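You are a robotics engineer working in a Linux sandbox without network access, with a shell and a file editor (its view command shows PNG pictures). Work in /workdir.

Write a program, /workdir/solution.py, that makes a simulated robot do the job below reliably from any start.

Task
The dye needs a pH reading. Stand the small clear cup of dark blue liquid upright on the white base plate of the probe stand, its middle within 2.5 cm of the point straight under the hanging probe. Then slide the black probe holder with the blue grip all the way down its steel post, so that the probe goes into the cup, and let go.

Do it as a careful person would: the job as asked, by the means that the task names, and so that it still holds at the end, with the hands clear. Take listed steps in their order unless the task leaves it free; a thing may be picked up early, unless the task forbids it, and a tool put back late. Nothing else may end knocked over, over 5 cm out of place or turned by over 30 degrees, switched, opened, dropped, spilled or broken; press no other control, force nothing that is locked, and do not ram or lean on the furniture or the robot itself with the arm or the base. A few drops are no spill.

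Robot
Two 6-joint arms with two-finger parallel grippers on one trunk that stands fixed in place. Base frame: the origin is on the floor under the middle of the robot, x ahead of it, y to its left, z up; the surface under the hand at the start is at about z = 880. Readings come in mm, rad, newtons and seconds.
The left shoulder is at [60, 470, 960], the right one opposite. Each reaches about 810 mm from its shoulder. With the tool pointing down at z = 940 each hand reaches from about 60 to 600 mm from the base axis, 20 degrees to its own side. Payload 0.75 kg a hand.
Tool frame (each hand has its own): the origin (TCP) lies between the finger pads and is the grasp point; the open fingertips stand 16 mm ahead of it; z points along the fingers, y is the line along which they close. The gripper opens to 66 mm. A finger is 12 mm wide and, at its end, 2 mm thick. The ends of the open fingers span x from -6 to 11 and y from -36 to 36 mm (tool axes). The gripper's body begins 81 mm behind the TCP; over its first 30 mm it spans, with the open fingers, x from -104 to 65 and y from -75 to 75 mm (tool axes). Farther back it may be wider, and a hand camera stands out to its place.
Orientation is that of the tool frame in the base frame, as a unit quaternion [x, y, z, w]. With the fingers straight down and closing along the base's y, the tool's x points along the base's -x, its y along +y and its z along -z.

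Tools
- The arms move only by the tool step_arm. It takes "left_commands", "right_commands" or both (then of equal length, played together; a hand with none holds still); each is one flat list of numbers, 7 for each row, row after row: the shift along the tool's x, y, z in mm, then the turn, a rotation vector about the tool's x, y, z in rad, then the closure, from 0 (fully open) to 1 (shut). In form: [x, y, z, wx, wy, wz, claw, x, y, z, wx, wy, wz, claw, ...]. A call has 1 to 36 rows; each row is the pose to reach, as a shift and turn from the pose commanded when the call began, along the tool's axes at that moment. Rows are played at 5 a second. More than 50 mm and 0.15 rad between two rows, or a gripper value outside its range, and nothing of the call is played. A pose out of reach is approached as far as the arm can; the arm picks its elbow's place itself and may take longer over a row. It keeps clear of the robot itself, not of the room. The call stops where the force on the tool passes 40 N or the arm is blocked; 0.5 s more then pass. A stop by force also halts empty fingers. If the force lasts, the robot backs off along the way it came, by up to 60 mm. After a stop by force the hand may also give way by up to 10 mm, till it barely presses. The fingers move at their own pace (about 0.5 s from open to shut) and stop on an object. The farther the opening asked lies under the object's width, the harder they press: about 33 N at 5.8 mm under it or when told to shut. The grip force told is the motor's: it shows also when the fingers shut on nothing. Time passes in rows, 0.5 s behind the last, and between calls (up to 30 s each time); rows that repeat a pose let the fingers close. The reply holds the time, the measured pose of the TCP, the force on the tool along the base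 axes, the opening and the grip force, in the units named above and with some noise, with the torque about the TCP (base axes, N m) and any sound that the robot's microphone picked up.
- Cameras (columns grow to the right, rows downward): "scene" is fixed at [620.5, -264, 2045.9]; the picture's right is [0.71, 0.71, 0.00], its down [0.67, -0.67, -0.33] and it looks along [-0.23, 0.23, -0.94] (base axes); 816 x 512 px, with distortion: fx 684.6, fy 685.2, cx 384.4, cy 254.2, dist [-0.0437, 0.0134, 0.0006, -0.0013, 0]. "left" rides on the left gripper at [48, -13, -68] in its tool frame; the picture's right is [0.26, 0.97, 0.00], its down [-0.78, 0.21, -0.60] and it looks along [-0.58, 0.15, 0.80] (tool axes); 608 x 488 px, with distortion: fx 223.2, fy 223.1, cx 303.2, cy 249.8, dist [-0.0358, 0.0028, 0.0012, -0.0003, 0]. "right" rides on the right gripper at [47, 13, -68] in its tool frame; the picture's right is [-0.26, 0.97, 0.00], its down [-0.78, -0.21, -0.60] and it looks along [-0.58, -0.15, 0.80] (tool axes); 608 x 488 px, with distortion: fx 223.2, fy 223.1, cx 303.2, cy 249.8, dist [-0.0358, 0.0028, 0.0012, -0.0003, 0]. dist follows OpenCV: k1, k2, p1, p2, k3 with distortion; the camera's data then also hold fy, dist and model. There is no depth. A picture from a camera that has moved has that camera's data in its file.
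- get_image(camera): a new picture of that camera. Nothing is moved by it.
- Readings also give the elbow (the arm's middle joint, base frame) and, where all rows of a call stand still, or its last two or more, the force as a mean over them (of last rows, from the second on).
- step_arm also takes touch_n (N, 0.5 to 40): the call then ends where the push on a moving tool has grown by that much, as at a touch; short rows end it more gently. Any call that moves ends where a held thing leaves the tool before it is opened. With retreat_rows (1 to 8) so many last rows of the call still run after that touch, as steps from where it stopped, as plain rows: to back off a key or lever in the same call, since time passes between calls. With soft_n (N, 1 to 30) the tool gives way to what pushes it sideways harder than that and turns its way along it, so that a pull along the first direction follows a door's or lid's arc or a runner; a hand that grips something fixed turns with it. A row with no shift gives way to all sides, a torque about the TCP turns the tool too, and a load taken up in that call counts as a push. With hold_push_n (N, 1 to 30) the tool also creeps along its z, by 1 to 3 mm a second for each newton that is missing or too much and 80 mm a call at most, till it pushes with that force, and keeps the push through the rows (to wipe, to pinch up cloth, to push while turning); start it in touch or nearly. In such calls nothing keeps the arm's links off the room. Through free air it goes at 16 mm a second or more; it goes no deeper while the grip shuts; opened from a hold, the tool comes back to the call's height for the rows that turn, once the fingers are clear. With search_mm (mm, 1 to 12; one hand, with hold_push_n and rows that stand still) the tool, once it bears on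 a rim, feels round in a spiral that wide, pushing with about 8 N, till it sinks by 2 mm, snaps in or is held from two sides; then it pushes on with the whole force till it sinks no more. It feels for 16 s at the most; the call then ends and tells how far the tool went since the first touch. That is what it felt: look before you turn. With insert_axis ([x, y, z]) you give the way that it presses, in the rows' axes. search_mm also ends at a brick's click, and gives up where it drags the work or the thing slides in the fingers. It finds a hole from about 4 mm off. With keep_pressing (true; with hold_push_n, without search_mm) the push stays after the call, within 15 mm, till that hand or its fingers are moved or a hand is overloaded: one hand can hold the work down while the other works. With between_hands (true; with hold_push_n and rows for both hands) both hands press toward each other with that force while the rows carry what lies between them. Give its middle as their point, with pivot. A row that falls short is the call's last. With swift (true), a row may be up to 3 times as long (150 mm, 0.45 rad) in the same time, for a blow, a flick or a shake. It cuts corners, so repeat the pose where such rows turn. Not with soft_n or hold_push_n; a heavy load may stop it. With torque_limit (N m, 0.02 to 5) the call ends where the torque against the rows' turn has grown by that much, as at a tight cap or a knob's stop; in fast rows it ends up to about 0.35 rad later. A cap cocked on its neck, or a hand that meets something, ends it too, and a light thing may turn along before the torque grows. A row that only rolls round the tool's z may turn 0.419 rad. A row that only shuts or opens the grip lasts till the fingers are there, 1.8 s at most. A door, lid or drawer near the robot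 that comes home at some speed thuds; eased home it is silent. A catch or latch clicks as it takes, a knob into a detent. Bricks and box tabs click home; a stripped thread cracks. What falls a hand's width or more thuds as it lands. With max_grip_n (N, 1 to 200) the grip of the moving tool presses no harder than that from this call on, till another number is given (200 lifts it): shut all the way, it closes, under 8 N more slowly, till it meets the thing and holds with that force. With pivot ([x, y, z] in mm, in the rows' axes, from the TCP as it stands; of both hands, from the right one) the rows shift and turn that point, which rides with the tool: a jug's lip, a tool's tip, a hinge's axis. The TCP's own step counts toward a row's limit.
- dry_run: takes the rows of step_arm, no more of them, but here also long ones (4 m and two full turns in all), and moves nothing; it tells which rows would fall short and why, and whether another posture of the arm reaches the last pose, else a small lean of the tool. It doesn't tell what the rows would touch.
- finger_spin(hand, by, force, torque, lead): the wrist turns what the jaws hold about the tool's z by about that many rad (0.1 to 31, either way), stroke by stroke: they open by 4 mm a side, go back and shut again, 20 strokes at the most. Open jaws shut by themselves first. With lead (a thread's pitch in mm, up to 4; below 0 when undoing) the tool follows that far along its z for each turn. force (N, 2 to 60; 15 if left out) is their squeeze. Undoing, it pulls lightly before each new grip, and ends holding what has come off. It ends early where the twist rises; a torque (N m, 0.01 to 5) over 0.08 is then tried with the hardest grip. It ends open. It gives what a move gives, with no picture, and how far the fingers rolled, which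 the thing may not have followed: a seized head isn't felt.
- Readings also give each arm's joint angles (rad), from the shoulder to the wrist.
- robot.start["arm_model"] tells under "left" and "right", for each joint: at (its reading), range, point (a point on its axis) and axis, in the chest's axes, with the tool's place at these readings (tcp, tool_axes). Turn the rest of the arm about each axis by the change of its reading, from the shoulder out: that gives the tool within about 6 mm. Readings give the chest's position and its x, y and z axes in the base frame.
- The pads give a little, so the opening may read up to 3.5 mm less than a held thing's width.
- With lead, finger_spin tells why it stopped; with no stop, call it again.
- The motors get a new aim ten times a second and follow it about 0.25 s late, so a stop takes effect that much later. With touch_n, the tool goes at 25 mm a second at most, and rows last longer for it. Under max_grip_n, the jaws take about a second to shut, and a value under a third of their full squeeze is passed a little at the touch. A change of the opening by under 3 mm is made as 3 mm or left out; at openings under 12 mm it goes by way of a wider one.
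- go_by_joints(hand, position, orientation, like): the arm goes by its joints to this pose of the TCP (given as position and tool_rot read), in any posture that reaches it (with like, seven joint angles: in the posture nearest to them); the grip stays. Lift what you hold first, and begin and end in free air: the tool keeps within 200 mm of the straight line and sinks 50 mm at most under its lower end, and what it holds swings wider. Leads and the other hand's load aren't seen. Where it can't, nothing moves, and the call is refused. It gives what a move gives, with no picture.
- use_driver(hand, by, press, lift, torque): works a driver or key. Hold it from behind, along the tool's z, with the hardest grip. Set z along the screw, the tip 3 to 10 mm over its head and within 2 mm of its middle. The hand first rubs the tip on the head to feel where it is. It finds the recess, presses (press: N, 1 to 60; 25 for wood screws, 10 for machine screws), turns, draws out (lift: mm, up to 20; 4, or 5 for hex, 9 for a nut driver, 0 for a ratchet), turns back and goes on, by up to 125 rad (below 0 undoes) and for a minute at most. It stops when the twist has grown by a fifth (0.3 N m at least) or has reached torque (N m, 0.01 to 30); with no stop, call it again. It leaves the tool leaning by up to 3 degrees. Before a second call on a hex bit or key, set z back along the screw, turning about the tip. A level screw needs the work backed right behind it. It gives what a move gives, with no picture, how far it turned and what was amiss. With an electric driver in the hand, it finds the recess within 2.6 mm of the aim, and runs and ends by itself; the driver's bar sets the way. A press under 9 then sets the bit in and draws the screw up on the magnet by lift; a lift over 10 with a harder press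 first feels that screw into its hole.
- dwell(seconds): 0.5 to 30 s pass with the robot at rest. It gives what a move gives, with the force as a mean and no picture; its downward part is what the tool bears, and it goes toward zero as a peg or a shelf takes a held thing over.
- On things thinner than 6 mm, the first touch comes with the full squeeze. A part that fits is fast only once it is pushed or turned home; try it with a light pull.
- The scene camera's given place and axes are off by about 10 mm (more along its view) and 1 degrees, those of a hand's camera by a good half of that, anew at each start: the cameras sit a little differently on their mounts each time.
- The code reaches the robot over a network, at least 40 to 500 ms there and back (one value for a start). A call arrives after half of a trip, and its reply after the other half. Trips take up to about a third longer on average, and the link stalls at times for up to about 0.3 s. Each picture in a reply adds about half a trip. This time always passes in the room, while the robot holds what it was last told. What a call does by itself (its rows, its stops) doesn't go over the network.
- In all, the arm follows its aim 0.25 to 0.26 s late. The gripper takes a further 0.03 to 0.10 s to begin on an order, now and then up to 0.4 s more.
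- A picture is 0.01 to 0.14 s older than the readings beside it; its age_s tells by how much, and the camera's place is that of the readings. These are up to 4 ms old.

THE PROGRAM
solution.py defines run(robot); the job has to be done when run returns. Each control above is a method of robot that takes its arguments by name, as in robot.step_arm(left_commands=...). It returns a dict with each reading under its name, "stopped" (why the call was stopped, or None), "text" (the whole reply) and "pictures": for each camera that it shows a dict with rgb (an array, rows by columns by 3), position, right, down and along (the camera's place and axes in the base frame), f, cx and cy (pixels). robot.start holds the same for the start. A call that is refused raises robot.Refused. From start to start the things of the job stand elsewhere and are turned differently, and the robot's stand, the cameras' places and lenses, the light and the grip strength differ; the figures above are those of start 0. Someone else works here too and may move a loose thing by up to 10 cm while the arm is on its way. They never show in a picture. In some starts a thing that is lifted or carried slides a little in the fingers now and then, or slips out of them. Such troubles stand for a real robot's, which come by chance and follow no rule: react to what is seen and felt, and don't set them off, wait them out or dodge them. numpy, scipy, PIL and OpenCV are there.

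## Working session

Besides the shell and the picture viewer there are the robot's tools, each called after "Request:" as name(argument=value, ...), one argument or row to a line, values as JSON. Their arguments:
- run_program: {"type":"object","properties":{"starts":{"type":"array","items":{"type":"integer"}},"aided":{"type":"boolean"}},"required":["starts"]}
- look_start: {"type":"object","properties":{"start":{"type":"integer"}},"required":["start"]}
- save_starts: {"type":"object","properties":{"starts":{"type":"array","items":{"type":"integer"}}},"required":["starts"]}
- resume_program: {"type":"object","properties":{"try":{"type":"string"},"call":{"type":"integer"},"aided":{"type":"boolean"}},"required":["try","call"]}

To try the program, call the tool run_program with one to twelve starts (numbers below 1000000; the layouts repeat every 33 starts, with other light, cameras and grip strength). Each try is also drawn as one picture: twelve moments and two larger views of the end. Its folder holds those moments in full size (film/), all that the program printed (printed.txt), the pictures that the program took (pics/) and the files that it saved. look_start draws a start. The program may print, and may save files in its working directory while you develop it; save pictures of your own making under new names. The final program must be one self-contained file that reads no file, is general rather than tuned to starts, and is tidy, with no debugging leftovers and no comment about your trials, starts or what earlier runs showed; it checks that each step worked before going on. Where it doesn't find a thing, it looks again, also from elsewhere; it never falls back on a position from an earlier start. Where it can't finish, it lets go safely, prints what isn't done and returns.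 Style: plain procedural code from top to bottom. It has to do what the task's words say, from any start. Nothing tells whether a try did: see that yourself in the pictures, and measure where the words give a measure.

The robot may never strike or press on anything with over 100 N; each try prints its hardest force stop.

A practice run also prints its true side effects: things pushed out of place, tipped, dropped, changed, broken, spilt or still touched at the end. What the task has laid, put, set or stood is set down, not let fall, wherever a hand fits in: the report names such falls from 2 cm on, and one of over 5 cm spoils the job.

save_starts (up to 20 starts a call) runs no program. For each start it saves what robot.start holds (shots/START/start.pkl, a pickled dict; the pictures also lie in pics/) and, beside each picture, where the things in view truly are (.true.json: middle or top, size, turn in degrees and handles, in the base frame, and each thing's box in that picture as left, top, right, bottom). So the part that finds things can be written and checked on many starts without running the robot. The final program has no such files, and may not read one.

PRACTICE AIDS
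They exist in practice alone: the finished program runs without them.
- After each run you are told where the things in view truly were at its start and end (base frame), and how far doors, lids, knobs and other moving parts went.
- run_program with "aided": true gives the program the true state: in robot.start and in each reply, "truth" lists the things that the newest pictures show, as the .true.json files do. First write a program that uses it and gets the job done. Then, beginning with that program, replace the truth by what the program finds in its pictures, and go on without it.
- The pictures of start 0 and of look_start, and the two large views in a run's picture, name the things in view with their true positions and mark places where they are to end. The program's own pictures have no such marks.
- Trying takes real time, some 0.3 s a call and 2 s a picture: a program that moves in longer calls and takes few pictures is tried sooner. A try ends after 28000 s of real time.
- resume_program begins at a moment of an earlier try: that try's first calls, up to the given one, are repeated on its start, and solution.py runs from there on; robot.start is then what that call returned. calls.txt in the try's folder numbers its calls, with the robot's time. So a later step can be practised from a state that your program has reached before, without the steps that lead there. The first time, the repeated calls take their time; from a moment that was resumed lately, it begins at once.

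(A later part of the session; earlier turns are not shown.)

Request:
run_program(
  starts=[0],
  aided=true,
)

```text
start 0: the program ran to its end; ended at 201 s after 191 calls; force stops 0; side effects: none; picture: runs/009_start0/film.png
truly, at the start (base frame, mm): sample cup middle [587.0, 71.0, 923.0], turned 140.0 degrees; pH meter stand top [566.0, 220.0, 892.0], turned -90.0 degrees; pH electrode arm middle [614.0, 215.0, 1174.0], slid to 0.0 (shut 0.0, open 122.0); buffer cup middle [416.0, 332.0, 923.0], turned -90.0 degrees; buffer bottle cap middle [466.0, 760.0, 1043.0], turned -90.0 degrees; flower food jug middle [496.0, -220.0, 950.0], turned -90.0 degrees; buffer bottle middle [466.0, 760.0, 964.0], turned -90.0 degrees; pH meter calibrate button middle [642.0, 529.0, 959.0], slid to -0.0 (shut 0.0, open 4.0); pH meter power switch middle [642.0, 601.0, 963.0], turned to 0.0 degrees (shut 0.0, open 90.0)
truly, at the end (base frame, mm): sample cup middle [494.0, 23.0, 923.0], turned 75.0 degrees; pH meter stand top [566.0, 220.0, 892.0], turned -90.0 degrees; pH electrode arm middle [614.0, 215.0, 1174.0], slid to 0.0 (shut 0.0, open 122.0); flower food jug middle [496.0, -220.0, 950.0], turned -90.0 degrees; buffer cup middle [416.0, 332.0, 923.0], turned -90.0 degrees; measuring jug middle [746.0, -300.0, 955.0], turned -90.0 degrees
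truly, parts that move: pH electrode arm slides from 0 (shut) to 122 (open) mm: 0 at the start, 0 to 0 on the way, 0 at the end; pH meter calibrate button slides from 0 (shut) to 4 (open) mm: -0 at the start, -0 to -0 on the way, -0 at the end; pH meter power switch turns from 0 (shut) to 90 (open) degrees: 0 at the start, 0 to 0 on the way, 0 at the end
(-37, 35, 20, 0, 0) None None None None err [ 1.9  1.3 -2. ] pushed [0. 0.] 0 closed [ 2. -1.  0.] 1 w 5.5 5.5 32.7 lifted 951.0 1 rel -3.7 32.2 -19.8 set 925.0 2 drag [-1.  1. -2.] 0
(-45, 35, 15, 0, 0) None None None None err [ 2.  -0.2 -1.5] pushed [0. 0.] 0 closed [ 5. -4.  0.] 1 w 4.5 4.5 33.3 lifted 947.0 0 rel -0.8 32.9 -25.3 set 923.0 0 drag [0. 0. 0.] 0
(-50, 35, 25, 3, 0) None None None None err [ 0.2  0.3 -5.3] pushed [0. 0.] 0 closed [-1. -2.  1.] 2 w 6.8 6.5 32.7 lifted 957.0 3 rel -5.1 32.3 -10.1 set 928.0 3 drag [ 2.  1. -5.] 0
(-42, 35, 20, 5, 0) None None None None err [-0.6 -0.9 -6.4] pushed [0. 0.] 0 closed [ 2. -7.  0.] 1 w 5.5 5.5 32.5 lifted 955.0 1 rel -3.6 31.3 -15.4 set 929.0 1 drag [ 6. -4. -6.] 0
(-47, 35, 20, -5, 0) None None None None err [ 0.6  0.5 -1.5] pushed [0. 0.] 0 closed [-2.  2.  1.] 2 w 5.2 5.2 33.2 lifted 951.0 2 rel -2.8 33.1 -18.8 set 926.0 2 drag [ 0.  1. -3.] 0
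(-40, 35, 20, 0, 4) None None None None err [-0.5 -0.7 -4.1] pushed [0. 0.] 0 closed [4. 0. 1.] 3 w 4.5 4.5 32.5 lifted 952.0 2 rel -2.5 32.8 -17.2 set 926.0 3 drag [ 1.  0. -3.] 0
(-52, 35, 20, 0, -4) None None None None err [ 0.2 -0.   0.2] pushed [0. 0.] 0 closed [ 0. -5.  2.] 4 w 4.2 4.0 32.6 lifted 953.0 4 rel -0.1 34.1 -19.9 set 925.0 5 drag [ 2.  1. -2.] 0
(-45, 28, 24, 0, 0) None None None None err [-1.1  0.3  0.8] pushed [0. 0.] 0 closed [ 3. -4.  1.] 2 w 4.7 4.7 33.1 lifted 951.0 2 rel 0.9 33.0 -19.6 set 924.0 2 drag [ 1.  0. -1.] 0
(-41, 42, 18, 2, 0) None None None None err [ 0.3  0.4 -0.5] pushed [0. 0.] 0 closed [ 5. -3.  2.] 5 w 4.4 4.2 32.9 lifted 950.0 4 rel -1.5 34.1 -21.0 set 925.0 4 drag [ 2.  2. -2.] 0
(-48, 50, 14, 2, 0) None None None None err [ 2.3  1.7 -2.3] pushed [0. 0.] 0 closed [0. 0. 0.] 2 w 5.9 4.8 33.3 lifted 951.0 3 rel -3.5 31.6 -26.1 set 924.0 3 drag [ 1.  1. -1.] 0
(-44, 57, 12, 3, 0) None None None None err [-1.3 -0.2 -0.8] pushed [0. 0.] 0 closed [-1.  0.  1.] 2 w 6.2 6.1 33.3 lifted 946.0 1 rel -8.2 34.0 -29.0 set 924.0 2 drag [ 1.  0. -1.] 0
```

```bash
cd /workdir; ls; ls dev runs; cat dev/motion.py; cat dev/e6.py; cat dev/cam.py
```

```text
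dev
pics
runs
shots
solution.py
start0
tab.py
dev:
ba.py
base.py
cam.py
cupfit.py
e1.py
e2.py
e3.py
e4.py
e5.py
e6.py
handshape.py
lag.py
mont.py
motion.py
tips.py
tips2.py
tips_left.pkl
tips_right.pkl

runs:
003_start0
004_start0
005_start3
006_start3
007_start0
008_start0
009_start0
import pickle
import numpy as np
import cv2
from scipy.spatial.transform import Rotation

UP = np.array([0.0, 0.0, 1.0])
OPENING = 66.0
SLACK = np.array([0.004, 0.021, 0.0, 0.013, 0.007, 0.010, 0.007])
LOG = []

def turn(vector):
    return Rotation.from_rotvec(vector).as_matrix()

def turn_of(matrix):
    return Rotation.from_matrix(matrix).as_rotvec()

def level(heading):
    a = np.radians(heading)
    return np.array([np.cos(a), np.sin(a), 0.0])

def attitude(heading, tilt, roll=0.0, lean=0.0):
    ahead, left = level(heading), level(heading + 90)
    down = np.column_stack([-ahead, left, -UP])
    return turn(ahead * np.radians(lean)) @ turn(-left * np.radians(tilt)) @ down @ turn(UP * np.radians(roll))

def htr(R):
    z = R[:,2]
    t = np.degrees(np.arccos(-z[2])); h = np.degrees(np.arctan2(z[1], z[0]))
    d = attitude(h, t).T @ R
    return np.round([h, t, np.degrees(np.arctan2(d[1,0], d[0,0]))], 1)

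def make_arm(robot, side):
    return {'robot': robot, 'side': side, 'model': robot.start['arm_model'][side], 'reading': robot.start,
            'slack': np.zeros(7), 'claw': 0.0}

def pose(arm):
    r, side = arm['reading'], arm['side']
    return np.array(r[side + '_position'], float), Rotation.from_quat(r[side + '_tool_rot']).as_matrix()

def joints(arm):
    return np.array(arm['reading'][arm['side'] + '_joint angles'], float)

def kinematics(arm, angles):
    model, start = arm['model'], arm['robot'].start
    rot, shift = np.array(start['chest axes'], float).T, np.array(start['chest position'], float)
    points, axes = [], []
    for axis, point, change in zip(np.array(model['axis']), np.array(model['point']), angles - model['at']):
        points.append(rot @ point + shift)
        axes.append(rot @ axis)
        step = turn(axis * change)
        shift = shift + rot @ (point - step @ point)
        rot = rot @ step
    tcp = rot @ model['tcp'] + shift
    jacobian = np.vstack([np.cross(axes, tcp - points).T, 200 * np.array(axes).T])
    return tcp, rot @ Rotation.from_matrix(np.array(model['tool_axes']).T).as_matrix(), jacobian

def solve_joints(arm, angles, position, rotation):
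    low, high = np.array(arm['model']['range']).T
    for _ in range(60):
        p, r, jacobian = kinematics(arm, angles)
        error = np.r_[position - p, 200 * turn_of(rotation @ r.T)]
        if np.linalg.norm(error) < 0.05:
            break
        step = np.linalg.solve(jacobian.T @ jacobian + 100 * np.eye(7), jacobian.T @ error)
        angles = np.clip(angles + step / max(1, np.abs(step).max() / 0.3), low, high)
    return angles, np.linalg.norm(error)

def note(arm, tag):
    r = arm['reading']; hand = arm['side']; p, R = pose(arm)
    print(tag, 't', r['t'], hand, p, htr(R), 'F', r[hand+'_contact_force'], 'T', r[hand+'_torque'], 'w', r[hand+'_width'], 'g', r[hand+'_grip_force'], 'stop', r['stopped'])

def glide(arm, position, rotation, stride=30.0, **limits):
    p0, r0 = pose(arm)
    angles = joints(arm)
    shift, spin = position - p0, turn_of(rotation @ r0.T)
    count = int(np.ceil(max(np.linalg.norm(shift) / stride, np.linalg.norm(spin) / 0.09, 1)))
    model_p, model_r, _ = kinematics(arm, angles)
    aim_p, aim_r, _ = kinematics(arm, angles + SLACK * arm['slack'])
    slack, rows = arm['slack'], []
    for k in range(1, min(count, 36) + 1):
        before = angles
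        angles, _ = solve_joints(arm, angles, model_p + shift * k / count, turn(spin * k / count) @ model_r)
        slack = np.where(np.abs(angles - before) > 0.001, np.sign(angles - before), slack)
        p, r, _ = kinematics(arm, angles + SLACK * slack)
        rows.append(np.r_[aim_r.T @ (p - aim_p), turn_of(aim_r.T @ r), arm['claw']])
    fine, last = [], np.r_[np.zeros(6), arm['claw']]
    for row in rows:
        parts = int(max(np.linalg.norm(row[:3] - last[:3]) / 48, np.linalg.norm(row[3:6] - last[3:6]) / 0.14)) + 1
        fine += list(np.linspace(last, row, parts + 1)[1:])
        last = row
    arm['reading'] = arm['robot'].step_arm(**{arm['side'] + '_commands': np.ravel(fine[:36]).tolist()}, **limits)
    arm['slack'] = np.clip(slack + (angles - joints(arm)) / np.maximum(SLACK, 1e-6), -1, 1)
    LOG.append(('glide', arm['reading']))
    return arm['reading']['stopped']

def move(arm, position, rotation, stride=30.0, within=1.5, tries=5):
    errs = []
    for _ in range(tries):
        stopped = glide(arm, position, rotation, stride)
        p, r = pose(arm)
        errs.append(((p - position).round(1).tolist(), round(float(np.degrees(np.linalg.norm(turn_of(rotation @ r.T)))), 1)))
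        if stopped or np.linalg.norm(p - position) < within and np.linalg.norm(turn_of(rotation @ r.T)) < 0.012 * within:
            break
    note(arm, 'move'); print('     ', errs)
    return stopped

def set_fingers(arm, width, **limits):
    arm['claw'] = 1 - width / OPENING
    arm['reading'] = arm['robot'].step_arm(**{arm['side'] + '_commands': [0, 0, 0, 0, 0, 0, arm['claw']] * 4}, **limits)
    note(arm, 'fingers')

def pic(arm, cam=None, tag='pic'):
    r = arm['robot'].get_image(camera=cam or arm['side']); r['last'] = arm['reading']; LOG.append((tag, r))
    for t in r.get('truth', []):
        if t['name'] == 'sample cup': print('   cup', t['centre'], 'yaw', t['yaw'], 'tilt', t['tilt'], t['foot_top_z'])
        if t['name'] == 'pH electrode arm' and t['now']: print('   holder', t['now'])
    return r['pictures'][cam or arm['side']]

def dump(robot):
    LOG.append(('start', robot.start))
    pickle.dump(LOG, open('log.pkl', 'wb'))
import builtins
def true_cup(L):
    r = L['robot'].get_image(camera='left')
    t = [t for t in r['truth'] if t['name'] == 'sample cup'][0]
    return np.array(t['centre']), t['yaw'], t['tilt']
def run(robot):
    global print
    out = builtins.print; print = lambda *a, **k: None
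    T = {t['name']: t for t in robot.start['truth']}
    cup = np.array(T['sample cup']['centre'])
    L = make_arm(robot, 'left')
    move(L, np.array([330, 250, 1150.]), attitude(-40, 30), within=10)
    cases = [(-37, 35, 20, 0, 0), (-45, 35, 15, 0, 0), (-50, 35, 25, 3, 0), (-42, 35, 20, 5, 0), (-47, 35, 20, -5, 0), (-40, 35, 20, 0, 4), (-52, 35, 20, 0, -4),
             (-45, 28, 24, 0, 0), (-41, 42, 18, 2, 0), (-48, 50, 14, 2, 0), (-44, 57, 12, 3, 0)]
    for i, (h, tilt, depth, ahead, side) in enumerate(cases):
        R = attitude(h, tilt, 0, 2)
        grasp = np.array([cup[0], cup[1], 965 - depth]) - R @ [9, 0, 16] + (side - 33.5) * level(h + 90) + (5 + ahead) * level(h)
        if i == 0: move(L, grasp - 40 * level(h) + 80 * UP, R, within=3); set_fingers(L, 28)
        move(L, grasp + 40 * UP, R, 15, within=3)
        s1 = glide(L, grasp + 25 * UP, R, 5)
        s2 = glide(L, grasp, R, 4)
        p, r = pose(L)
        c1, y1, t1 = true_cup(L)
        set_fingers(L, 0, max_grip_n=200)
        w, g = L['reading']['left_width'], L['reading']['left_grip_force']
        cg, yg, tg = true_cup(L)
        s3 = move(L, grasp + 25 * UP, R, 8, within=5)
        c2, y2, t2 = true_cup(L)
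        w2 = L['reading']['left_width']; p2, r2 = pose(L)
        rel = c2 - (p2 + r2 @ [9, 0, 16])
        put = np.array([470, 0, grasp[2]])
        move(L, put + 25 * UP, R, 12, within=5)
        glide(L, put + 6 * UP, R, 4); glide(L, put + 0 * UP, R, 2)
        c3, y3, t3 = true_cup(L)
        set_fingers(L, 28)
        s4 = move(L, pose(L)[0] + 40 * UP, R, 6, within=6)
        c4, y4, t4 = true_cup(L)
        out((h, tilt, depth, ahead, side), s1, s2, s3, s4, 'err', (p - grasp).round(1), 'pushed', (c1 - cup)[:2], t1, 'closed', cg - c1, tg, 'w', w, w2, g, 'lifted', c2[2], t2, 'rel', (rel @ level(h)).round(1), (rel @ level(h + 90)).round(1), rel[2].round(1), 'set', c3[2], t3, 'drag', (c4 - c3), t4)
        cup = c4
        if t4 > 5: break
import numpy as np, cv2, json, pickle
from PIL import Image
from scipy.spatial.transform import Rotation as Rot
def loadcam(path):
    c=json.load(open(path.replace('.png','.json')))
    c={k:(np.array(v,float) if isinstance(v,list) else v) for k,v in c.items()}
    c['rgb']=np.array(Image.open(path).convert('RGB')); return c
def KD(c): return np.array([[c['f'],0,c['cx']],[0,c['fy'],c['cy']],[0,0,1.]]), np.array(c['dist'],float)
def axes(c):
    A=np.column_stack([c['right'],c['down'],c['along']]); u,_,v=np.linalg.svd(A); return u@v
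def proj(c,P,p=None,A=None):
    p=c['position'] if p is None else p; A=axes(c) if A is None else A
    q=(np.atleast_2d(P)-p)@A; x=q[:,0]/q[:,2]; y=q[:,1]/q[:,2]; r=x*x+y*y
    k1,k2,p1,p2,k3=c['dist']; s=1+k1*r+k2*r*r+k3*r**3
    return np.column_stack([c['f']*(x*s+2*p1*x*y+p2*(r+2*x*x))+c['cx'], c['fy']*(y*s+p1*(r+2*y*y)+2*p2*x*y)+c['cy']])
def rays(c,uv,A=None):
    K,D=KD(c); n=cv2.undistortPoints(np.array(uv,float).reshape(-1,1,2),K,D).reshape(-1,2)
    return np.column_stack([n,np.ones(len(n))])@(axes(c) if A is None else A).T
def atz(c,uv,z):
    d=rays(c,uv); return c['position']+d*((z-c['position'][2])/d[:,2:])
def zoom(c,box,k,out,grid=10):
    x0,y0,x1,y1=box
    im=cv2.resize(c['rgb'][y0:y1,x0:x1],None,fx=k,fy=k,interpolation=cv2.INTER_CUBIC).copy()
    for x in range((x0//grid+1)*grid,x1,grid):
        X=int((x-x0+.5)*k); cv2.line(im,(X,0),(X,8),(255,0,0),1); cv2.putText(im,str(x),(X-10,20),0,0.35,(255,0,0),1)
    for y in range((y0//grid+1)*grid,y1,grid):
        Y=int((y-y0+.5)*k); cv2.line(im,(0,Y),(8,Y),(255,0,0),1); cv2.putText(im,str(y),(10,Y+4),0,0.35,(255,0,0),1)
    if out: Image.fromarray(im).save(out)
    return im
```

```bash
cd /workdir; cat tab.py; python3 tab.py; cat shots/0/pics/*scene.true.json | head -150
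```

```text
import json,pickle,numpy as np
for s in range(33):
    d=pickle.load(open(f'shots/{s}/start.pkl','rb'))
    T={}
    for c in ('scene','left','right'):
        for t in json.load(open(f'shots/{s}/pics/000_{c}.true.json'))['things']: T[t['name']]=t
    g=lambda n,k='centre': T.get(n,{}).get(k)
    p=d['pictures']['scene']
    print(s,'cup',g('sample cup'),g('sample cup','size'),'goal',g('pH meter stand','top'),g('pH meter stand','yaw'),'arm',g('pH electrode arm'),g('pH electrode arm','handles'),g('pH electrode arm','shut_open'))
    print('    buf',g('buffer cup'),'jug',g('flower food jug'),'bot',g('buffer bottle'),'btn',g('pH meter calibrate button'),[n for n in T if n not in('sample cup','pH meter stand','pH electrode arm','buffer cup','flower food jug','buffer bottle','buffer bottle cap','pH meter calibrate button','pH meter power switch')],'cam',p['position'],p['along'],p['f'],d['left_position'])
0 cup [587.0, 71.0, 923.0] [72.0, 70.0, 85.0] goal [566.0, 220.0, 892.0] -90.0 arm [614.0, 215.0, 1174.0] [[606.0, 170.0, 1182.0]] [0.0, 122.0]
    buf [416.0, 332.0, 923.0] jug [496.0, -220.0, 950.0] bot [466.0, 760.0, 964.0] btn [642.0, 529.0, 959.0] [] cam [ 620.5 -264.  2045.9] [-0.2326  0.2322 -0.9444] 684.6 [300.3, 470.0, 1158.1]
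1 cup [408.0, 133.0, 923.0] [72.0, 70.0, 85.0] goal [566.0, 170.0, 892.0] -90.0 arm [614.0, 165.0, 1174.0] [[606.0, 120.0, 1182.0]] [0.0, 122.0]
    buf [416.0, 413.0, 923.0] jug [496.0, -270.0, 950.0] bot [466.0, 710.0, 964.0] btn [642.0, 479.0, 959.0] [] cam [ 648.7 -148.5 2025.5] [-0.3032  0.0633 -0.9508] 684.6 [300.3, 470.2, 1158.4]
2 cup [482.0, -63.0, 923.0] [72.0, 70.0, 85.0] goal [566.0, 170.0, 892.0] -90.0 arm [614.0, 165.0, 1174.0] [[606.0, 120.0, 1182.0]] [0.0, 122.0]
    buf [483.0, 370.0, 923.0] jug [496.0, -270.0, 950.0] bot [466.0, 710.0, 964.0] btn [642.0, 479.0, 959.0] [] cam [  89.8    9.2 2020.2] [ 0.4259  0.0251 -0.9044] 684.6 [300.6, 469.8, 1158.1]
3 cup [513.0, -34.0, 923.0] [72.0, 70.0, 85.0] goal [566.0, 120.0, 892.0] -90.0 arm [614.0, 115.0, 1174.0] [[606.0, 70.0, 1182.0]] [0.0, 122.0]
    buf [504.0, 320.0, 923.0] jug [496.0, -320.0, 950.0] bot [466.0, 660.0, 964.0] btn [642.0, 429.0, 959.0] [] cam [ 346.1  -18.5 2079.3] [ 0.1267  0.0777 -0.9889] 684.6 [300.1, 469.6, 1158.1]
4 cup [426.0, -195.0, 923.0] [72.0, 70.0, 85.0] goal [566.0, 120.0, 892.0] -90.0 arm [614.0, 115.0, 1174.0] [[606.0, 70.0, 1182.0]] [0.0, 122.0]
    buf [416.0, 193.0, 923.0] jug [496.0, -320.0, 950.0] bot [466.0, 660.0, 964.0] btn [642.0, 429.0, 959.0] [] cam [ 372.3 -209.9 2052.5] [ 0.0599  0.2104 -0.9758] 684.6 [300.4, 470.6, 1157.3]
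5 cup [568.0, -91.0, 923.0] [72.0, 70.0, 85.0] goal [616.0, 220.0, 892.0] -90.0 arm [664.0, 215.0, 1174.0] [[656.0, 170.0, 1182.0]] [0.0, 122.0]
    buf [510.0, 420.0, 923.0] jug [546.0, -220.0, 950.0] bot [516.0, 760.0, 964.0] btn [692.0, 529.0, 959.0] [] cam [ 429.5 -133.  2091.8] [ 0.0706  0.2161 -0.9738] 684.6 [300.6, 469.9, 1157.9]
6 cup [425.0, -5.0, 923.0] [72.0, 70.0, 85.0] goal [616.0, 220.0, 892.0] -90.0 arm [664.0, 215.0, 1174.0] [[656.0, 170.0, 1182.0]] [0.0, 122.0]
    buf [466.0, 298.0, 923.0] jug [546.0, -220.0, 950.0] bot [516.0, 760.0, 964.0] btn [692.0, 529.0, 959.0] [] cam [ 256.  -291.7 2019.5] [ 0.2079  0.4229 -0.882 ] 668.2 [300.4, 469.7, 1158.2]
7 cup [399.0, -68.0, 923.0] [72.0, 70.0, 85.0] goal [566.0, 170.0, 892.0] -90.0 arm [614.0, 165.0, 1174.0] [[606.0, 120.0, 1182.0]] [0.0, 122.0]
    buf [416.0, 216.0, 923.0] jug [496.0, -270.0, 950.0] bot [466.0, 710.0, 964.0] btn [642.0, 479.0, 959.0] [] cam [  46.3   92.8 2003.8] [ 0.4328 -0.1131 -0.8944] 632.9 [300.5, 470.2, 1157.6]
8 cup [489.0, 5.0, 923.0] [72.0, 70.0, 85.0] goal [566.0, 170.0, 892.0] -90.0 arm [614.0, 165.0, 1174.0] [[606.0, 120.0, 1182.0]] [0.0, 122.0]
    buf [416.0, 299.0, 923.0] jug [496.0, -270.0, 950.0] bot [466.0, 710.0, 964.0] btn [642.0, 479.0, 959.0] [] cam [ 281.9  142.4 2062.4] [ 0.2101 -0.1156 -0.9708] 684.6 [300.7, 469.6, 1157.9]
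9 cup [515.0, 45.0, 923.0] [72.0, 70.0, 85.0] goal [566.0, 220.0, 892.0] -90.0 arm [614.0, 215.0, 1174.0] [[606.0, 170.0, 1182.0]] [0.0, 122.0]
    buf [532.0, 420.0, 923.0] jug [496.0, -220.0, 950.0] bot [466.0, 760.0, 964.0] btn [642.0, 529.0, 959.0] [] cam [ 332.7 -250.4 2047.4] [ 0.1448  0.4021 -0.9041] 684.6 [300.4, 470.5, 1157.9]
10 cup [595.0, -72.0, 923.0] [72.0, 70.0, 85.0] goal [566.0, 120.0, 892.0] -90.0 arm [614.0, 115.0, 1174.0] [[606.0, 70.0, 1182.0]] [0.0, 122.0]
    buf [416.0, 242.0, 923.0] jug [496.0, -320.0, 950.0] bot [466.0, 660.0, 964.0] btn [642.0, 429.0, 959.0] [] cam [ 222.8  109.9 2056.9] [ 0.2916 -0.1133 -0.9498] 684.6 [300.3, 470.4, 1158.3]
11 cup [533.0, -70.0, 923.0] [72.0, 70.0, 85.0] goal [566.0, 220.0, 892.0] -90.0 arm [614.0, 215.0, 1174.0] [[606.0, 170.0, 1182.0]] [0.0, 122.0]
    buf [508.0, 420.0, 923.0] jug [496.0, -220.0, 950.0] bot [466.0, 760.0, 964.0] btn [642.0, 529.0, 959.0] [] cam [ 549.3 -142.7 2073.7] [-0.088   0.2136 -0.9729] 684.6 [300.3, 470.5, 1158.0]
12 cup [516.0, -3.0, 923.0] [72.0, 70.0, 85.0] goal [566.0, 220.0, 892.0] -90.0 arm [614.0, 215.0, 1174.0] [[606.0, 170.0, 1182.0]] [0.0, 122.0]
    buf [462.0, 420.0, 923.0] jug [496.0, -220.0, 950.0] bot [466.0, 760.0, 964.0] btn [642.0, 529.0, 959.0] [] cam [ 642.3 -301.2 2013.1] [-0.2637  0.2788 -0.9234] 684.6 [300.3, 470.1, 1158.0]
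13 cup [458.0, -30.0, 923.0] [72.0, 70.0, 85.0] goal [566.0, 120.0, 892.0] -90.0 arm [614.0, 115.0, 1174.0] [[606.0, 70.0, 1182.0]] [0.0, 122.0]
    buf [333.0, 320.0, 923.0] jug [496.0, -320.0, 950.0] bot [466.0, 660.0, 964.0] btn [642.0, 429.0, 959.0] [] cam [ 317.6 -231.6 2045.7] [ 0.1414  0.3095 -0.9403] 684.6 [300.7, 470.2, 1158.0]
14 cup [444.0, -82.0, 923.0] [72.0, 70.0, 85.0] goal [566.0, 220.0, 892.0] -90.0 arm [614.0, 215.0, 1174.0] [[606.0, 170.0, 1182.0]] [0.0, 122.0]
    buf [416.0, 354.0, 923.0] jug [496.0, -220.0, 950.0] bot [466.0, 760.0, 964.0] btn [642.0, 529.0, 959.0] [] cam [ 257.   153.6 2051.4] [ 0.1991 -0.1285 -0.9715] 684.6 [300.5, 470.2, 1157.9]
15 cup [399.0, 73.0, 923.0] [72.0, 70.0, 85.0] goal [616.0, 220.0, 892.0] -90.0 arm [664.0, 215.0, 1174.0] [[656.0, 170.0, 1182.0]] [0.0, 122.0]
    buf [413.0, 420.0, 923.0] jug [546.0, -220.0, 950.0] bot [516.0, 760.0, 964.0] btn [692.0, 529.0, 959.0] [] cam [ 708.1 -128.4 2021.6] [-0.3307  0.0777 -0.9405] 684.6 [300.7, 470.5, 1157.8]
16 cup [398.0, -62.0, 923.0] [72.0, 70.0, 85.0] goal [566.0, 120.0, 892.0] -90.0 arm [614.0, 115.0, 1174.0] [[606.0, 70.0, 1182.0]] [0.0, 122.0]
    buf [416.0, 275.0, 923.0] jug [496.0, -320.0, 950.0] bot [466.0, 660.0, 964.0] btn [642.0, 429.0, 959.0] [] cam [ 439.  -188.4 2051.9] [-0.0275  0.2215 -0.9748] 684.6 [299.8, 470.4, 1158.4]
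17 cup [383.0, 40.0, 923.0] [72.0, 70.0, 85.0] goal [566.0, 170.0, 892.0] -90.0 arm [614.0, 165.0, 1174.0] [[606.0, 120.0, 1182.0]] [0.0, 122.0]
    buf [340.0, 370.0, 923.0] jug [496.0, -270.0, 950.0] bot [466.0, 710.0, 964.0] btn [642.0, 479.0, 959.0] [] cam [ 428.7 -172.7 2056.1] [-0.0239  0.2798 -0.9598] 684.6 [300.4, 470.2, 1157.9]
18 cup [436.0, 131.0, 923.0] [72.0, 70.0, 85.0] goal [566.0, 170.0, 892.0] -90.0 arm [614.0, 165.0, 1174.0] [[606.0, 120.0, 1182.0]] [0.0, 122.0]
    buf [355.0, 370.0, 923.0] jug [496.0, -270.0, 950.0] bot [466.0, 710.0, 964.0] btn [642.0, 479.0, 959.0] [] cam [ 161.   124.1 2037.4] [ 0.3295 -0.0131 -0.9441] 670.0 [300.3, 470.0, 1158.5]
19 cup [420.0, 50.0, 923.0] [72.0, 70.0, 85.0] goal [566.0, 220.0, 892.0] -90.0 arm [614.0, 215.0, 1174.0] [[606.0, 170.0, 1182.0]] [0.0, 122.0]
    buf [416.0, 355.0, 923.0] jug [496.0, -220.0, 950.0] bot [466.0, 760.0, 964.0] btn [642.0, 529.0, 959.0] [] cam [ 282.3 -286.4 2020.2] [ 0.1512  0.4477 -0.8813] 684.6 [300.6, 470.8, 1157.8]
20 cup [336.0, -116.0, 923.0] [72.0, 70.0, 85.0] goal [566.0, 170.0, 892.0] -90.0 arm [614.0, 165.0, 1174.0] [[606.0, 120.0, 1182.0]] [0.0, 122.0]
    buf [335.0, 370.0, 923.0] jug [496.0, -270.0, 950.0] bot [466.0, 710.0, 964.0] btn [642.0, 479.0, 959.0] [] cam [  65.8    6.2 2023.1] [ 0.3741 -0.0058 -0.9274] 553.0 [300.3, 470.1, 1158.4]
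21 cup [447.0, -11.0, 923.0] [72.0, 70.0, 85.0] goal [566.0, 220.0, 892.0] -90.0 arm [614.0, 215.0, 1174.0] [[606.0, 170.0, 1182.0]] [0.0, 122.0]
    buf [416.0, 450.0, 923.0] jug [496.0, -220.0, 950.0] bot [466.0, 760.0, 964.0] btn [642.0, 529.0, 959.0] [] cam [ 674.7 -239.6 2002.7] [-0.3395  0.2285 -0.9125] 684.6 [300.4, 470.2, 1157.7]
22 cup [531.0, -19.0, 923.0] [72.0, 70.0, 85.0] goal [616.0, 170.0, 892.0] -90.0 arm [664.0, 165.0, 1174.0] [[656.0, 120.0, 1182.0]] [0.0, 122.0]
    buf [466.0, 298.0, 923.0] jug [546.0, -270.0, 950.0] bot [516.0, 710.0, 964.0] btn [692.0, 479.0, 959.0] [] cam [ 399.  -179.2 2077. ] [ 0.1136  0.271  -0.9559] 684.6 [300.6, 470.4, 1157.7]
23 cup [591.0, -204.0, 923.0] [72.0, 70.0, 85.0] goal [566.0, 120.0, 892.0] -90.0 arm [614.0, 115.0, 1174.0] [[606.0, 70.0, 1182.0]] [0.0, 122.0]
    buf [416.0, 220.0, 923.0] jug [496.0, -320.0, 950.0] bot [466.0, 660.0, 964.0] btn [642.0, 429.0, 959.0] [] cam [ 424.7 -194.7 2074.6] [ 0.0476  0.1926 -0.9801] 684.6 [300.5, 470.0, 1157.7]
24 cup [522.0, -82.0, 923.0] [72.0, 70.0, 85.0] goal [566.0, 170.0, 892.0] -90.0 arm [614.0, 165.0, 1174.0] [[606.0, 120.0, 1182.0]] [0.0, 122.0]
    buf [497.0, 370.0, 923.0] jug [496.0, -270.0, 950.0] bot [466.0, 710.0, 964.0] btn [642.0, 479.0, 959.0] [] cam [ 722.6 -249.5 2012. ] [-0.3923  0.1939 -0.8992] 684.6 [300.3, 469.6, 1158.1]
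25 cup [442.0, 62.0, 923.0] [72.0, 70.0, 85.0] goal [566.0, 120.0, 892.0] -90.0 arm [614.0, 115.0, 1174.0] [[606.0, 70.0, 1182.0]] [0.0, 122.0]
    buf [351.0, 320.0, 923.0] jug [496.0, -320.0, 950.0] bot [466.0, 660.0, 964.0] btn [642.0, 429.0, 959.0] [] cam [ 103.8  -50.  2030.7] [ 0.3831  0.1283 -0.9148] 678.3 [300.5, 469.8, 1158.5]
26 cup [581.0, -147.0, 923.0] [72.0, 70.0, 85.0] goal [566.0, 170.0, 892.0] -90.0 arm [614.0, 165.0, 1174.0] [[606.0, 120.0, 1182.0]] [0.0, 122.0]
    buf [484.0, 370.0, 923.0] jug [496.0, -270.0, 950.0] bot [466.0, 710.0, 964.0] btn [642.0, 479.0, 959.0] [] cam [ 413.8 -115.8 2083.3] [ 0.0566  0.1526 -0.9867] 684.6 [300.3, 470.2, 1157.7]
27 cup [475.0, -167.0, 923.0] [72.0, 70.0, 85.0] goal [566.0, 120.0, 892.0] -90.0 arm [614.0, 115.0, 1174.0] [[606.0, 70.0, 1182.0]] [0.0, 122.0]
    buf [416.0, 229.0, 923.0] jug [496.0, -320.0, 950.0] bot [466.0, 660.0, 964.0] btn [642.0, 429.0, 959.0] [] cam [ 398.  -135.2 2073.3] [ 0.0591  0.1292 -0.9899] 684.6 [300.4, 470.4, 1157.7]
28 cup [376.0, -196.0, 923.0] [72.0, 70.0, 85.0] goal [566.0, 170.0, 892.0] -90.0 arm [614.0, 165.0, 1174.0] [[606.0, 120.0, 1182.0]] [0.0, 122.0]
    buf [416.0, 198.0, 923.0] jug [496.0, -270.0, 950.0] bot [466.0, 710.0, 964.0] btn [642.0, 479.0, 959.0] [] cam [ 191.9   73.1 2052.1] [ 0.2609 -0.1306 -0.9565] 684.6 [300.4, 470.5, 1158.4]
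29 cup [454.0, -40.0, 923.0] [72.0, 70.0, 85.0] goal [566.0, 170.0, 892.0] -90.0 arm [614.0, 165.0, 1174.0] [[606.0, 120.0, 1182.0]] [0.0, 122.0]
    buf [416.0, 208.0, 923.0] jug [496.0, -270.0, 950.0] bot [466.0, 710.0, 964.0] btn [642.0, 479.0, 959.0] [] cam [  80.7  -43.9 2017.5] [ 0.4233  0.0609 -0.9039] 613.9 [300.1, 469.7, 1158.5]
30 cup [406.0, -34.0, 923.0] [72.0, 70.0, 85.0] goal [566.0, 170.0, 892.0] -90.0 arm [614.0, 165.0, 1174.0] [[606.0, 120.0, 1182.0]] [0.0, 122.0]
    buf [334.0, 370.0, 923.0] jug [496.0, -270.0, 950.0] bot [466.0, 710.0, 964.0] btn [642.0, 479.0, 959.0] [] cam [ 319.9  -12.  2071.9] [ 0.1058  0.079  -0.9912] 628.4 [300.3, 470.0, 1158.0]
31 cup [379.0, -105.0, 923.0] [72.0, 70.0, 85.0] goal [566.0, 220.0, 892.0] -90.0 arm [614.0, 215.0, 1174.0] [[606.0, 170.0, 1182.0]] [0.0, 122.0]
    buf [416.0, 248.0, 923.0] jug [496.0, -220.0, 950.0] bot [466.0, 760.0, 964.0] btn [642.0, 529.0, 959.0] [] cam [ 436.6  -65.5 2066.5] [-0.0304  0.1127 -0.9932] 684.6 [300.4, 470.1, 1157.6]
32 cup [485.0, -41.0, 923.0] [72.0, 70.0, 85.0] goal [616.0, 170.0, 892.0] -90.0 arm [664.0, 165.0, 1174.0] [[656.0, 120.0, 1182.0]] [0.0, 122.0]
    buf [466.0, 225.0, 923.0] jug [546.0, -270.0, 950.0] bot [516.0, 710.0, 964.0] btn [692.0, 479.0, 959.0] [] cam [ 373.3 -203.7 2065.8] [ 0.1182  0.2904 -0.9496] 684.6 [300.3, 469.7, 1158.3]
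{"time_s": 0.0, "things": [{"name": "sample cup", "centre": [587.0, 71.0, 923.0], "size": [72.0, 70.0, 85.0], "yaw": 140.0, "tilt": 0, "foot_top_z": [880.0, 965.0], "box": [490, 306, 540, 358]}, {"name": "pH meter stand", "top": [566.0, 220.0, 892.0], "size": [84.0, 84.0], "yaw": -90.0}, {"name": "pH electrode arm", "centre": [614.0, 215.0, 1174.0], "handles": [[606.0, 170.0, 1182.0]], "moves": "slides", "axis": [0.0, 0.0, -1.0], "now": 0.0, "shut_open": [0.0, 122.0], "box": [574, 188, 692, 277]}, {"name": "buffer cup", "centre": [416.0, 332.0, 923.0], "size": [72.0, 70.0, 85.0], "yaw": -90.0, "tilt": 0, "foot_top_z": [880.0, 965.0], "box": [515, 140, 563, 195]}, {"name": "buffer bottle cap", "centre": [466.0, 760.0, 1043.0], "size": [38.0, 38.0, 16.0], "yaw": -90.0, "tilt": 0, "foot_top_z": [1035.0, 1051.0], "box": [713, -5, 737, 18]}, {"name": "flower food jug", "centre": [496.0, -220.0, 950.0], "size": [100.0, 98.0, 140.0], "yaw": -90.0, "tilt": 0, "foot_top_z": [880.0, 1020.0], "box": [312, 380, 381, 453]}, {"name": "buffer bottle", "centre": [466.0, 760.0, 964.0], "size": [68.0, 68.0, 168.0], "yaw": -90.0, "tilt": 0, "foot_top_z": [880.0, 1048.0], "box": [671, 5, 732, 74]}, {"name": "pH meter calibrate button", "centre": [642.0, 529.0, 959.0], "handles": [[642.0, 529.0, 964.0]], "moves": "slides", "axis": [0.0, 0.0, -1.0], "now": -0.0, "shut_open": [0.0, 4.0], "box": [702, 164, 718, 177]}, {"name": "pH meter power switch", "centre": [642.0, 601.0, 963.0], "handles": [[642.0, 601.0, 970.0]], "moves": "turns", "axis": [0.0, 0.0, -1.0], "pivot": [642.0, 601.0, 950.0], "now": 0.0, "shut_open": [0.0, 90.0], "box": [721, 136, 750, 156]}]}
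```

View /workdir/start0/pics/000_scene.png

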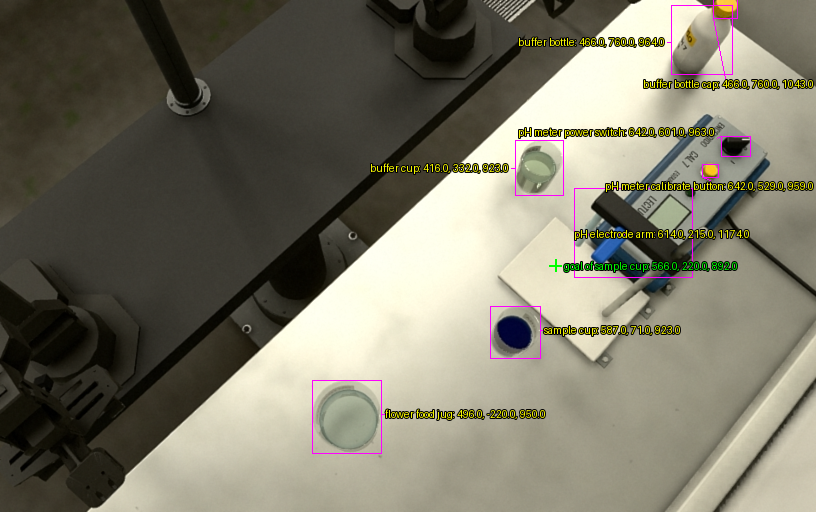

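```bash
cd /workdir; ls runs/005_start3 runs/005_start3/pics runs/004_start0/pics runs/009_start0 | head -120; cat dev/mont.py; cat dev/tips2.py; cat dev/cupfit.py
```

```text
runs/004_start0/pics:
000_left.json
000_left.png
000_right.json
000_right.png
000_scene.json
000_scene.png
002_left.json
002_left.png
004_left.json
004_left.png
007_left.json
007_left.png
009_left.json
009_left.png
011_left.json
011_left.png
013_left.json
013_left.png
016_left.json
016_left.png
018_left.json
018_left.png
021_left.json
021_left.png
023_left.json
023_left.png
025_left.json
025_left.png
028_left.json
028_left.png
030_left.json
030_left.png

runs/005_start3:
calls.txt
film
film.png
log.pkl
pics
printed.txt
solution.py

runs/005_start3/pics:
000_left.json
000_left.png
000_right.json
000_right.png
000_scene.json
000_scene.png
006_right.json
006_right.png
007_scene.json
007_scene.png
009_right.json
009_right.png
010_scene.json
010_scene.png
012_right.json
012_right.png
013_scene.json
013_scene.png
016_right.json
016_right.png
017_scene.json
017_scene.png
020_right.json
020_right.png
021_scene.json
021_scene.png

runs/009_start0:
calls.txt
film
film.png
pics
printed.txt
solution.py
import sys,glob
from PIL import Image, ImageDraw
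def mont(files,out,cols=3,scale=1.0):
    ims=[Image.open(f).convert('RGB') for f in files]
    w=int(max(i.width for i in ims)*scale);h=int(max(i.height for i in ims)*scale)
    M=Image.new('RGB',(w*cols,h*((len(ims)+cols-1)//cols)))
    for k,(i,f) in enumerate(zip(ims,files)):
        i=i.resize((int(i.width*scale),int(i.height*scale)),Image.LANCZOS)
        ImageDraw.Draw(i).text((4,4),'/'.join(f.split('/')[-3:]),fill=(255,0,0))
        M.paste(i,((k%cols)*w,(k//cols)*h))
    M.save(out)
if __name__=='__main__':
    mont(sys.argv[4:],sys.argv[1],int(sys.argv[2]),float(sys.argv[3]))
import sys; sys.path.insert(0,'dev')
from cam import *
from scipy.optimize import least_squares
np.set_printoptions(suppress=True,linewidth=200,precision=2)
data=[]
for side in ('left','right'):
    uv,o,A,c=pickle.load(open(f'dev/tips_{side}.pkl','rb'))
    u,_,v=np.linalg.svd(A);A=u@v
    med=np.median(uv,0)
    for q in uv:
        if np.abs(q-med).max()<50: data.append((side,q,o,A,c))
print(len(data))
def pts(g):
    h=g.reshape(4,3); return np.vstack([h*[1,-1,1],h])
def res(v):
    P=pts(v[:12]); out=[]
    for i,(side,q,o,A,c) in enumerate(data):
        e=v[12+6*i:18+6*i]; U=proj(c,P,o+e[:3],Rot.from_rotvec(np.radians(e[3:])).as_matrix()@A)
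        out+=list((U-q)[[1,2,5,6]].ravel()/0.5)
        for a,b in ((0,1),(3,2),(4,5),(7,6)):
            t=U[a]-U[b];t/=np.linalg.norm(t); d=q[a]-U[b]; out.append((t[0]*d[1]-t[1]*d[0])/0.5)
        out+=list(e[:3]/5)+list(e[3:]/0.6)
    h=v[:12].reshape(4,3); out+=[(h[0,2]+10)*10,(h[3,2]+10)*10,(h[2,1]-33)*10]
    return np.array(out)
r=least_squares(res,np.r_[[20,35,-10,9,34,16,-2,33,16,-5,35,-10],np.zeros(6*len(data))],loss='soft_l1')
print(r.x[:12].reshape(4,3)); E=r.x[12:].reshape(-1,6); print(E.mean(0),E.std(0),np.abs(E).max(0)); print(np.median(np.abs(r.fun)))
print(E[:6])
import sys; sys.path.insert(0,'dev')
from cam import *
from scipy.optimize import least_squares
c=loadcam('runs/004_start0/pics/011_left.png')
f=lambda L,x0=230,y0=160,ox=0:np.array([(x0+(x-ox+.5)/5-.5,y0+(y+.5)/5-.5) for x,y in L])
bot=f([(345,107),(400,89),(480,83),(560,92),(640,117),(700,148)])
liq=f([(275,362),(350,354),(450,358),(550,375),(640,404),(300,413),(400,446),(500,467),(600,477),(680,470)])
rim=f([(167,700),(250,737),(400,770),(550,797),(684,804),(300,712),(450,738),(600,774)])
side=f([(166,690),(210,545),(690,790),(705,650),(735,185)])
sideliq=f([(330,130),(300,240),(268,355),(722,180),(712,300),(703,400)])
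th=np.linspace(0,2*np.pi,720)
def circ(p,r,h): return np.column_stack([p[0]+r*np.cos(th),p[1]+r*np.sin(th),p[2]+h+0*th])
def dist(a,b): return np.sqrt(((a[:,None]-b[None])**2).sum(2).min(1))
def res(v):
    p=v[:3]; rb,rl,hl,hb=v[3:7]; A=Rot.from_rotvec(np.radians(v[7:10])).as_matrix()@axes(c)
    P=lambda X:proj(c,X,None,A)
    return np.r_[dist(bot,P(circ(p,rb,hb))),dist(liq,P(circ(p,rl,hl))),dist(rim,P(circ(p,35,85))),(hb-2)*2,v[7:10]/2,(p-[587,71,880])/10]
r=least_squares(res,[587,71,880,28,31,42,2,0,0,0],diff_step=None,x_scale=1.0)
print(r.x.round(1),r.fun.round(1))
v=r.x;p=v[:3];A=Rot.from_rotvec(np.radians(v[7:10])).as_matrix()@axes(c)
im=zoom(c,(230,160,420,340),5,None)
for rr,h in((28,0),(v[4],v[5]),(35,85)):
    for u in proj(c,circ(p,rr,h),None,A)[::8]: cv2.circle(im,(int((u[0]-230+.5)*5),int((u[1]-160+.5)*5)),1,(255,0,0),-1)
Image.fromarray(im).save('pics/z.png')
```

```bash
cd /workdir; python3 dev/mont.py pics/m.png 3 0.8 runs/004_start0/pics/0{02,04,07,09,11,13,16,18,21}_left.png; cat dev/e2.py | head -40
```

```text
def run(robot):
    init(robot)
    print(robot.dry_run(left_commands=[0,0,-10,0,0,0,0])['text'])
    print(robot.dry_run(left_commands=[-700,0,-10,0,0,0,0])['text'])
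    L = np.array([380, 100, 1250.])
    cmd(robot, 'left', L, frame(0, 45), 0)
    cmd(robot, 'right', [330, -130, 1290], frame(90, 55), 0)
    pic(robot, 'right'); pic(robot, 'scene')
    cmd(robot, 'left', L, frame(0, 45), 0.9, hold=2)
    pic(robot, 'right'); pic(robot, 'scene')
    cmd(robot, 'left', L, frame(0, 45, 90), 0.9)
    pic(robot, 'right'); pic(robot, 'scene')
    cmd(robot, 'left', L, frame(0, 45, -90), 0.9)
    pic(robot, 'right'); pic(robot, 'scene')
    cmd(robot, 'left', L, frame(-90, 60, 0), 0.9)
    pic(robot, 'right'); pic(robot, 'scene')
    cmd(robot, 'left', L, frame(-30, 45, 0), 0.0)
    cmd(robot, 'right', [300, -470, 1160], frame(0, 0), 0)
    rng = np.random.default_rng(1)
    c = np.array([470, 0, 1090.])
    cmd(robot, 'left', c, frame(-45, 45), 0)
    for k in range(50):
        s = [3, 8, 20, 40][k % 4]
        p = c + np.clip(CMD['left'][0] - c + rng.normal(0, s, 3), -50, 50)
        cmd(robot, 'left', p, frame(-45 + rng.normal(0, s/8), 45 + rng.normal(0, s/8), rng.normal(0, s/8)), 0, mm=[35, 10, 5][k % 3], quiet=True)
        if k % 5 == 0:
            r = robot.dwell(seconds=1.0); LOG.append(('dwell', r))
    LOG.append(('start', robot.start))
    dump()
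```

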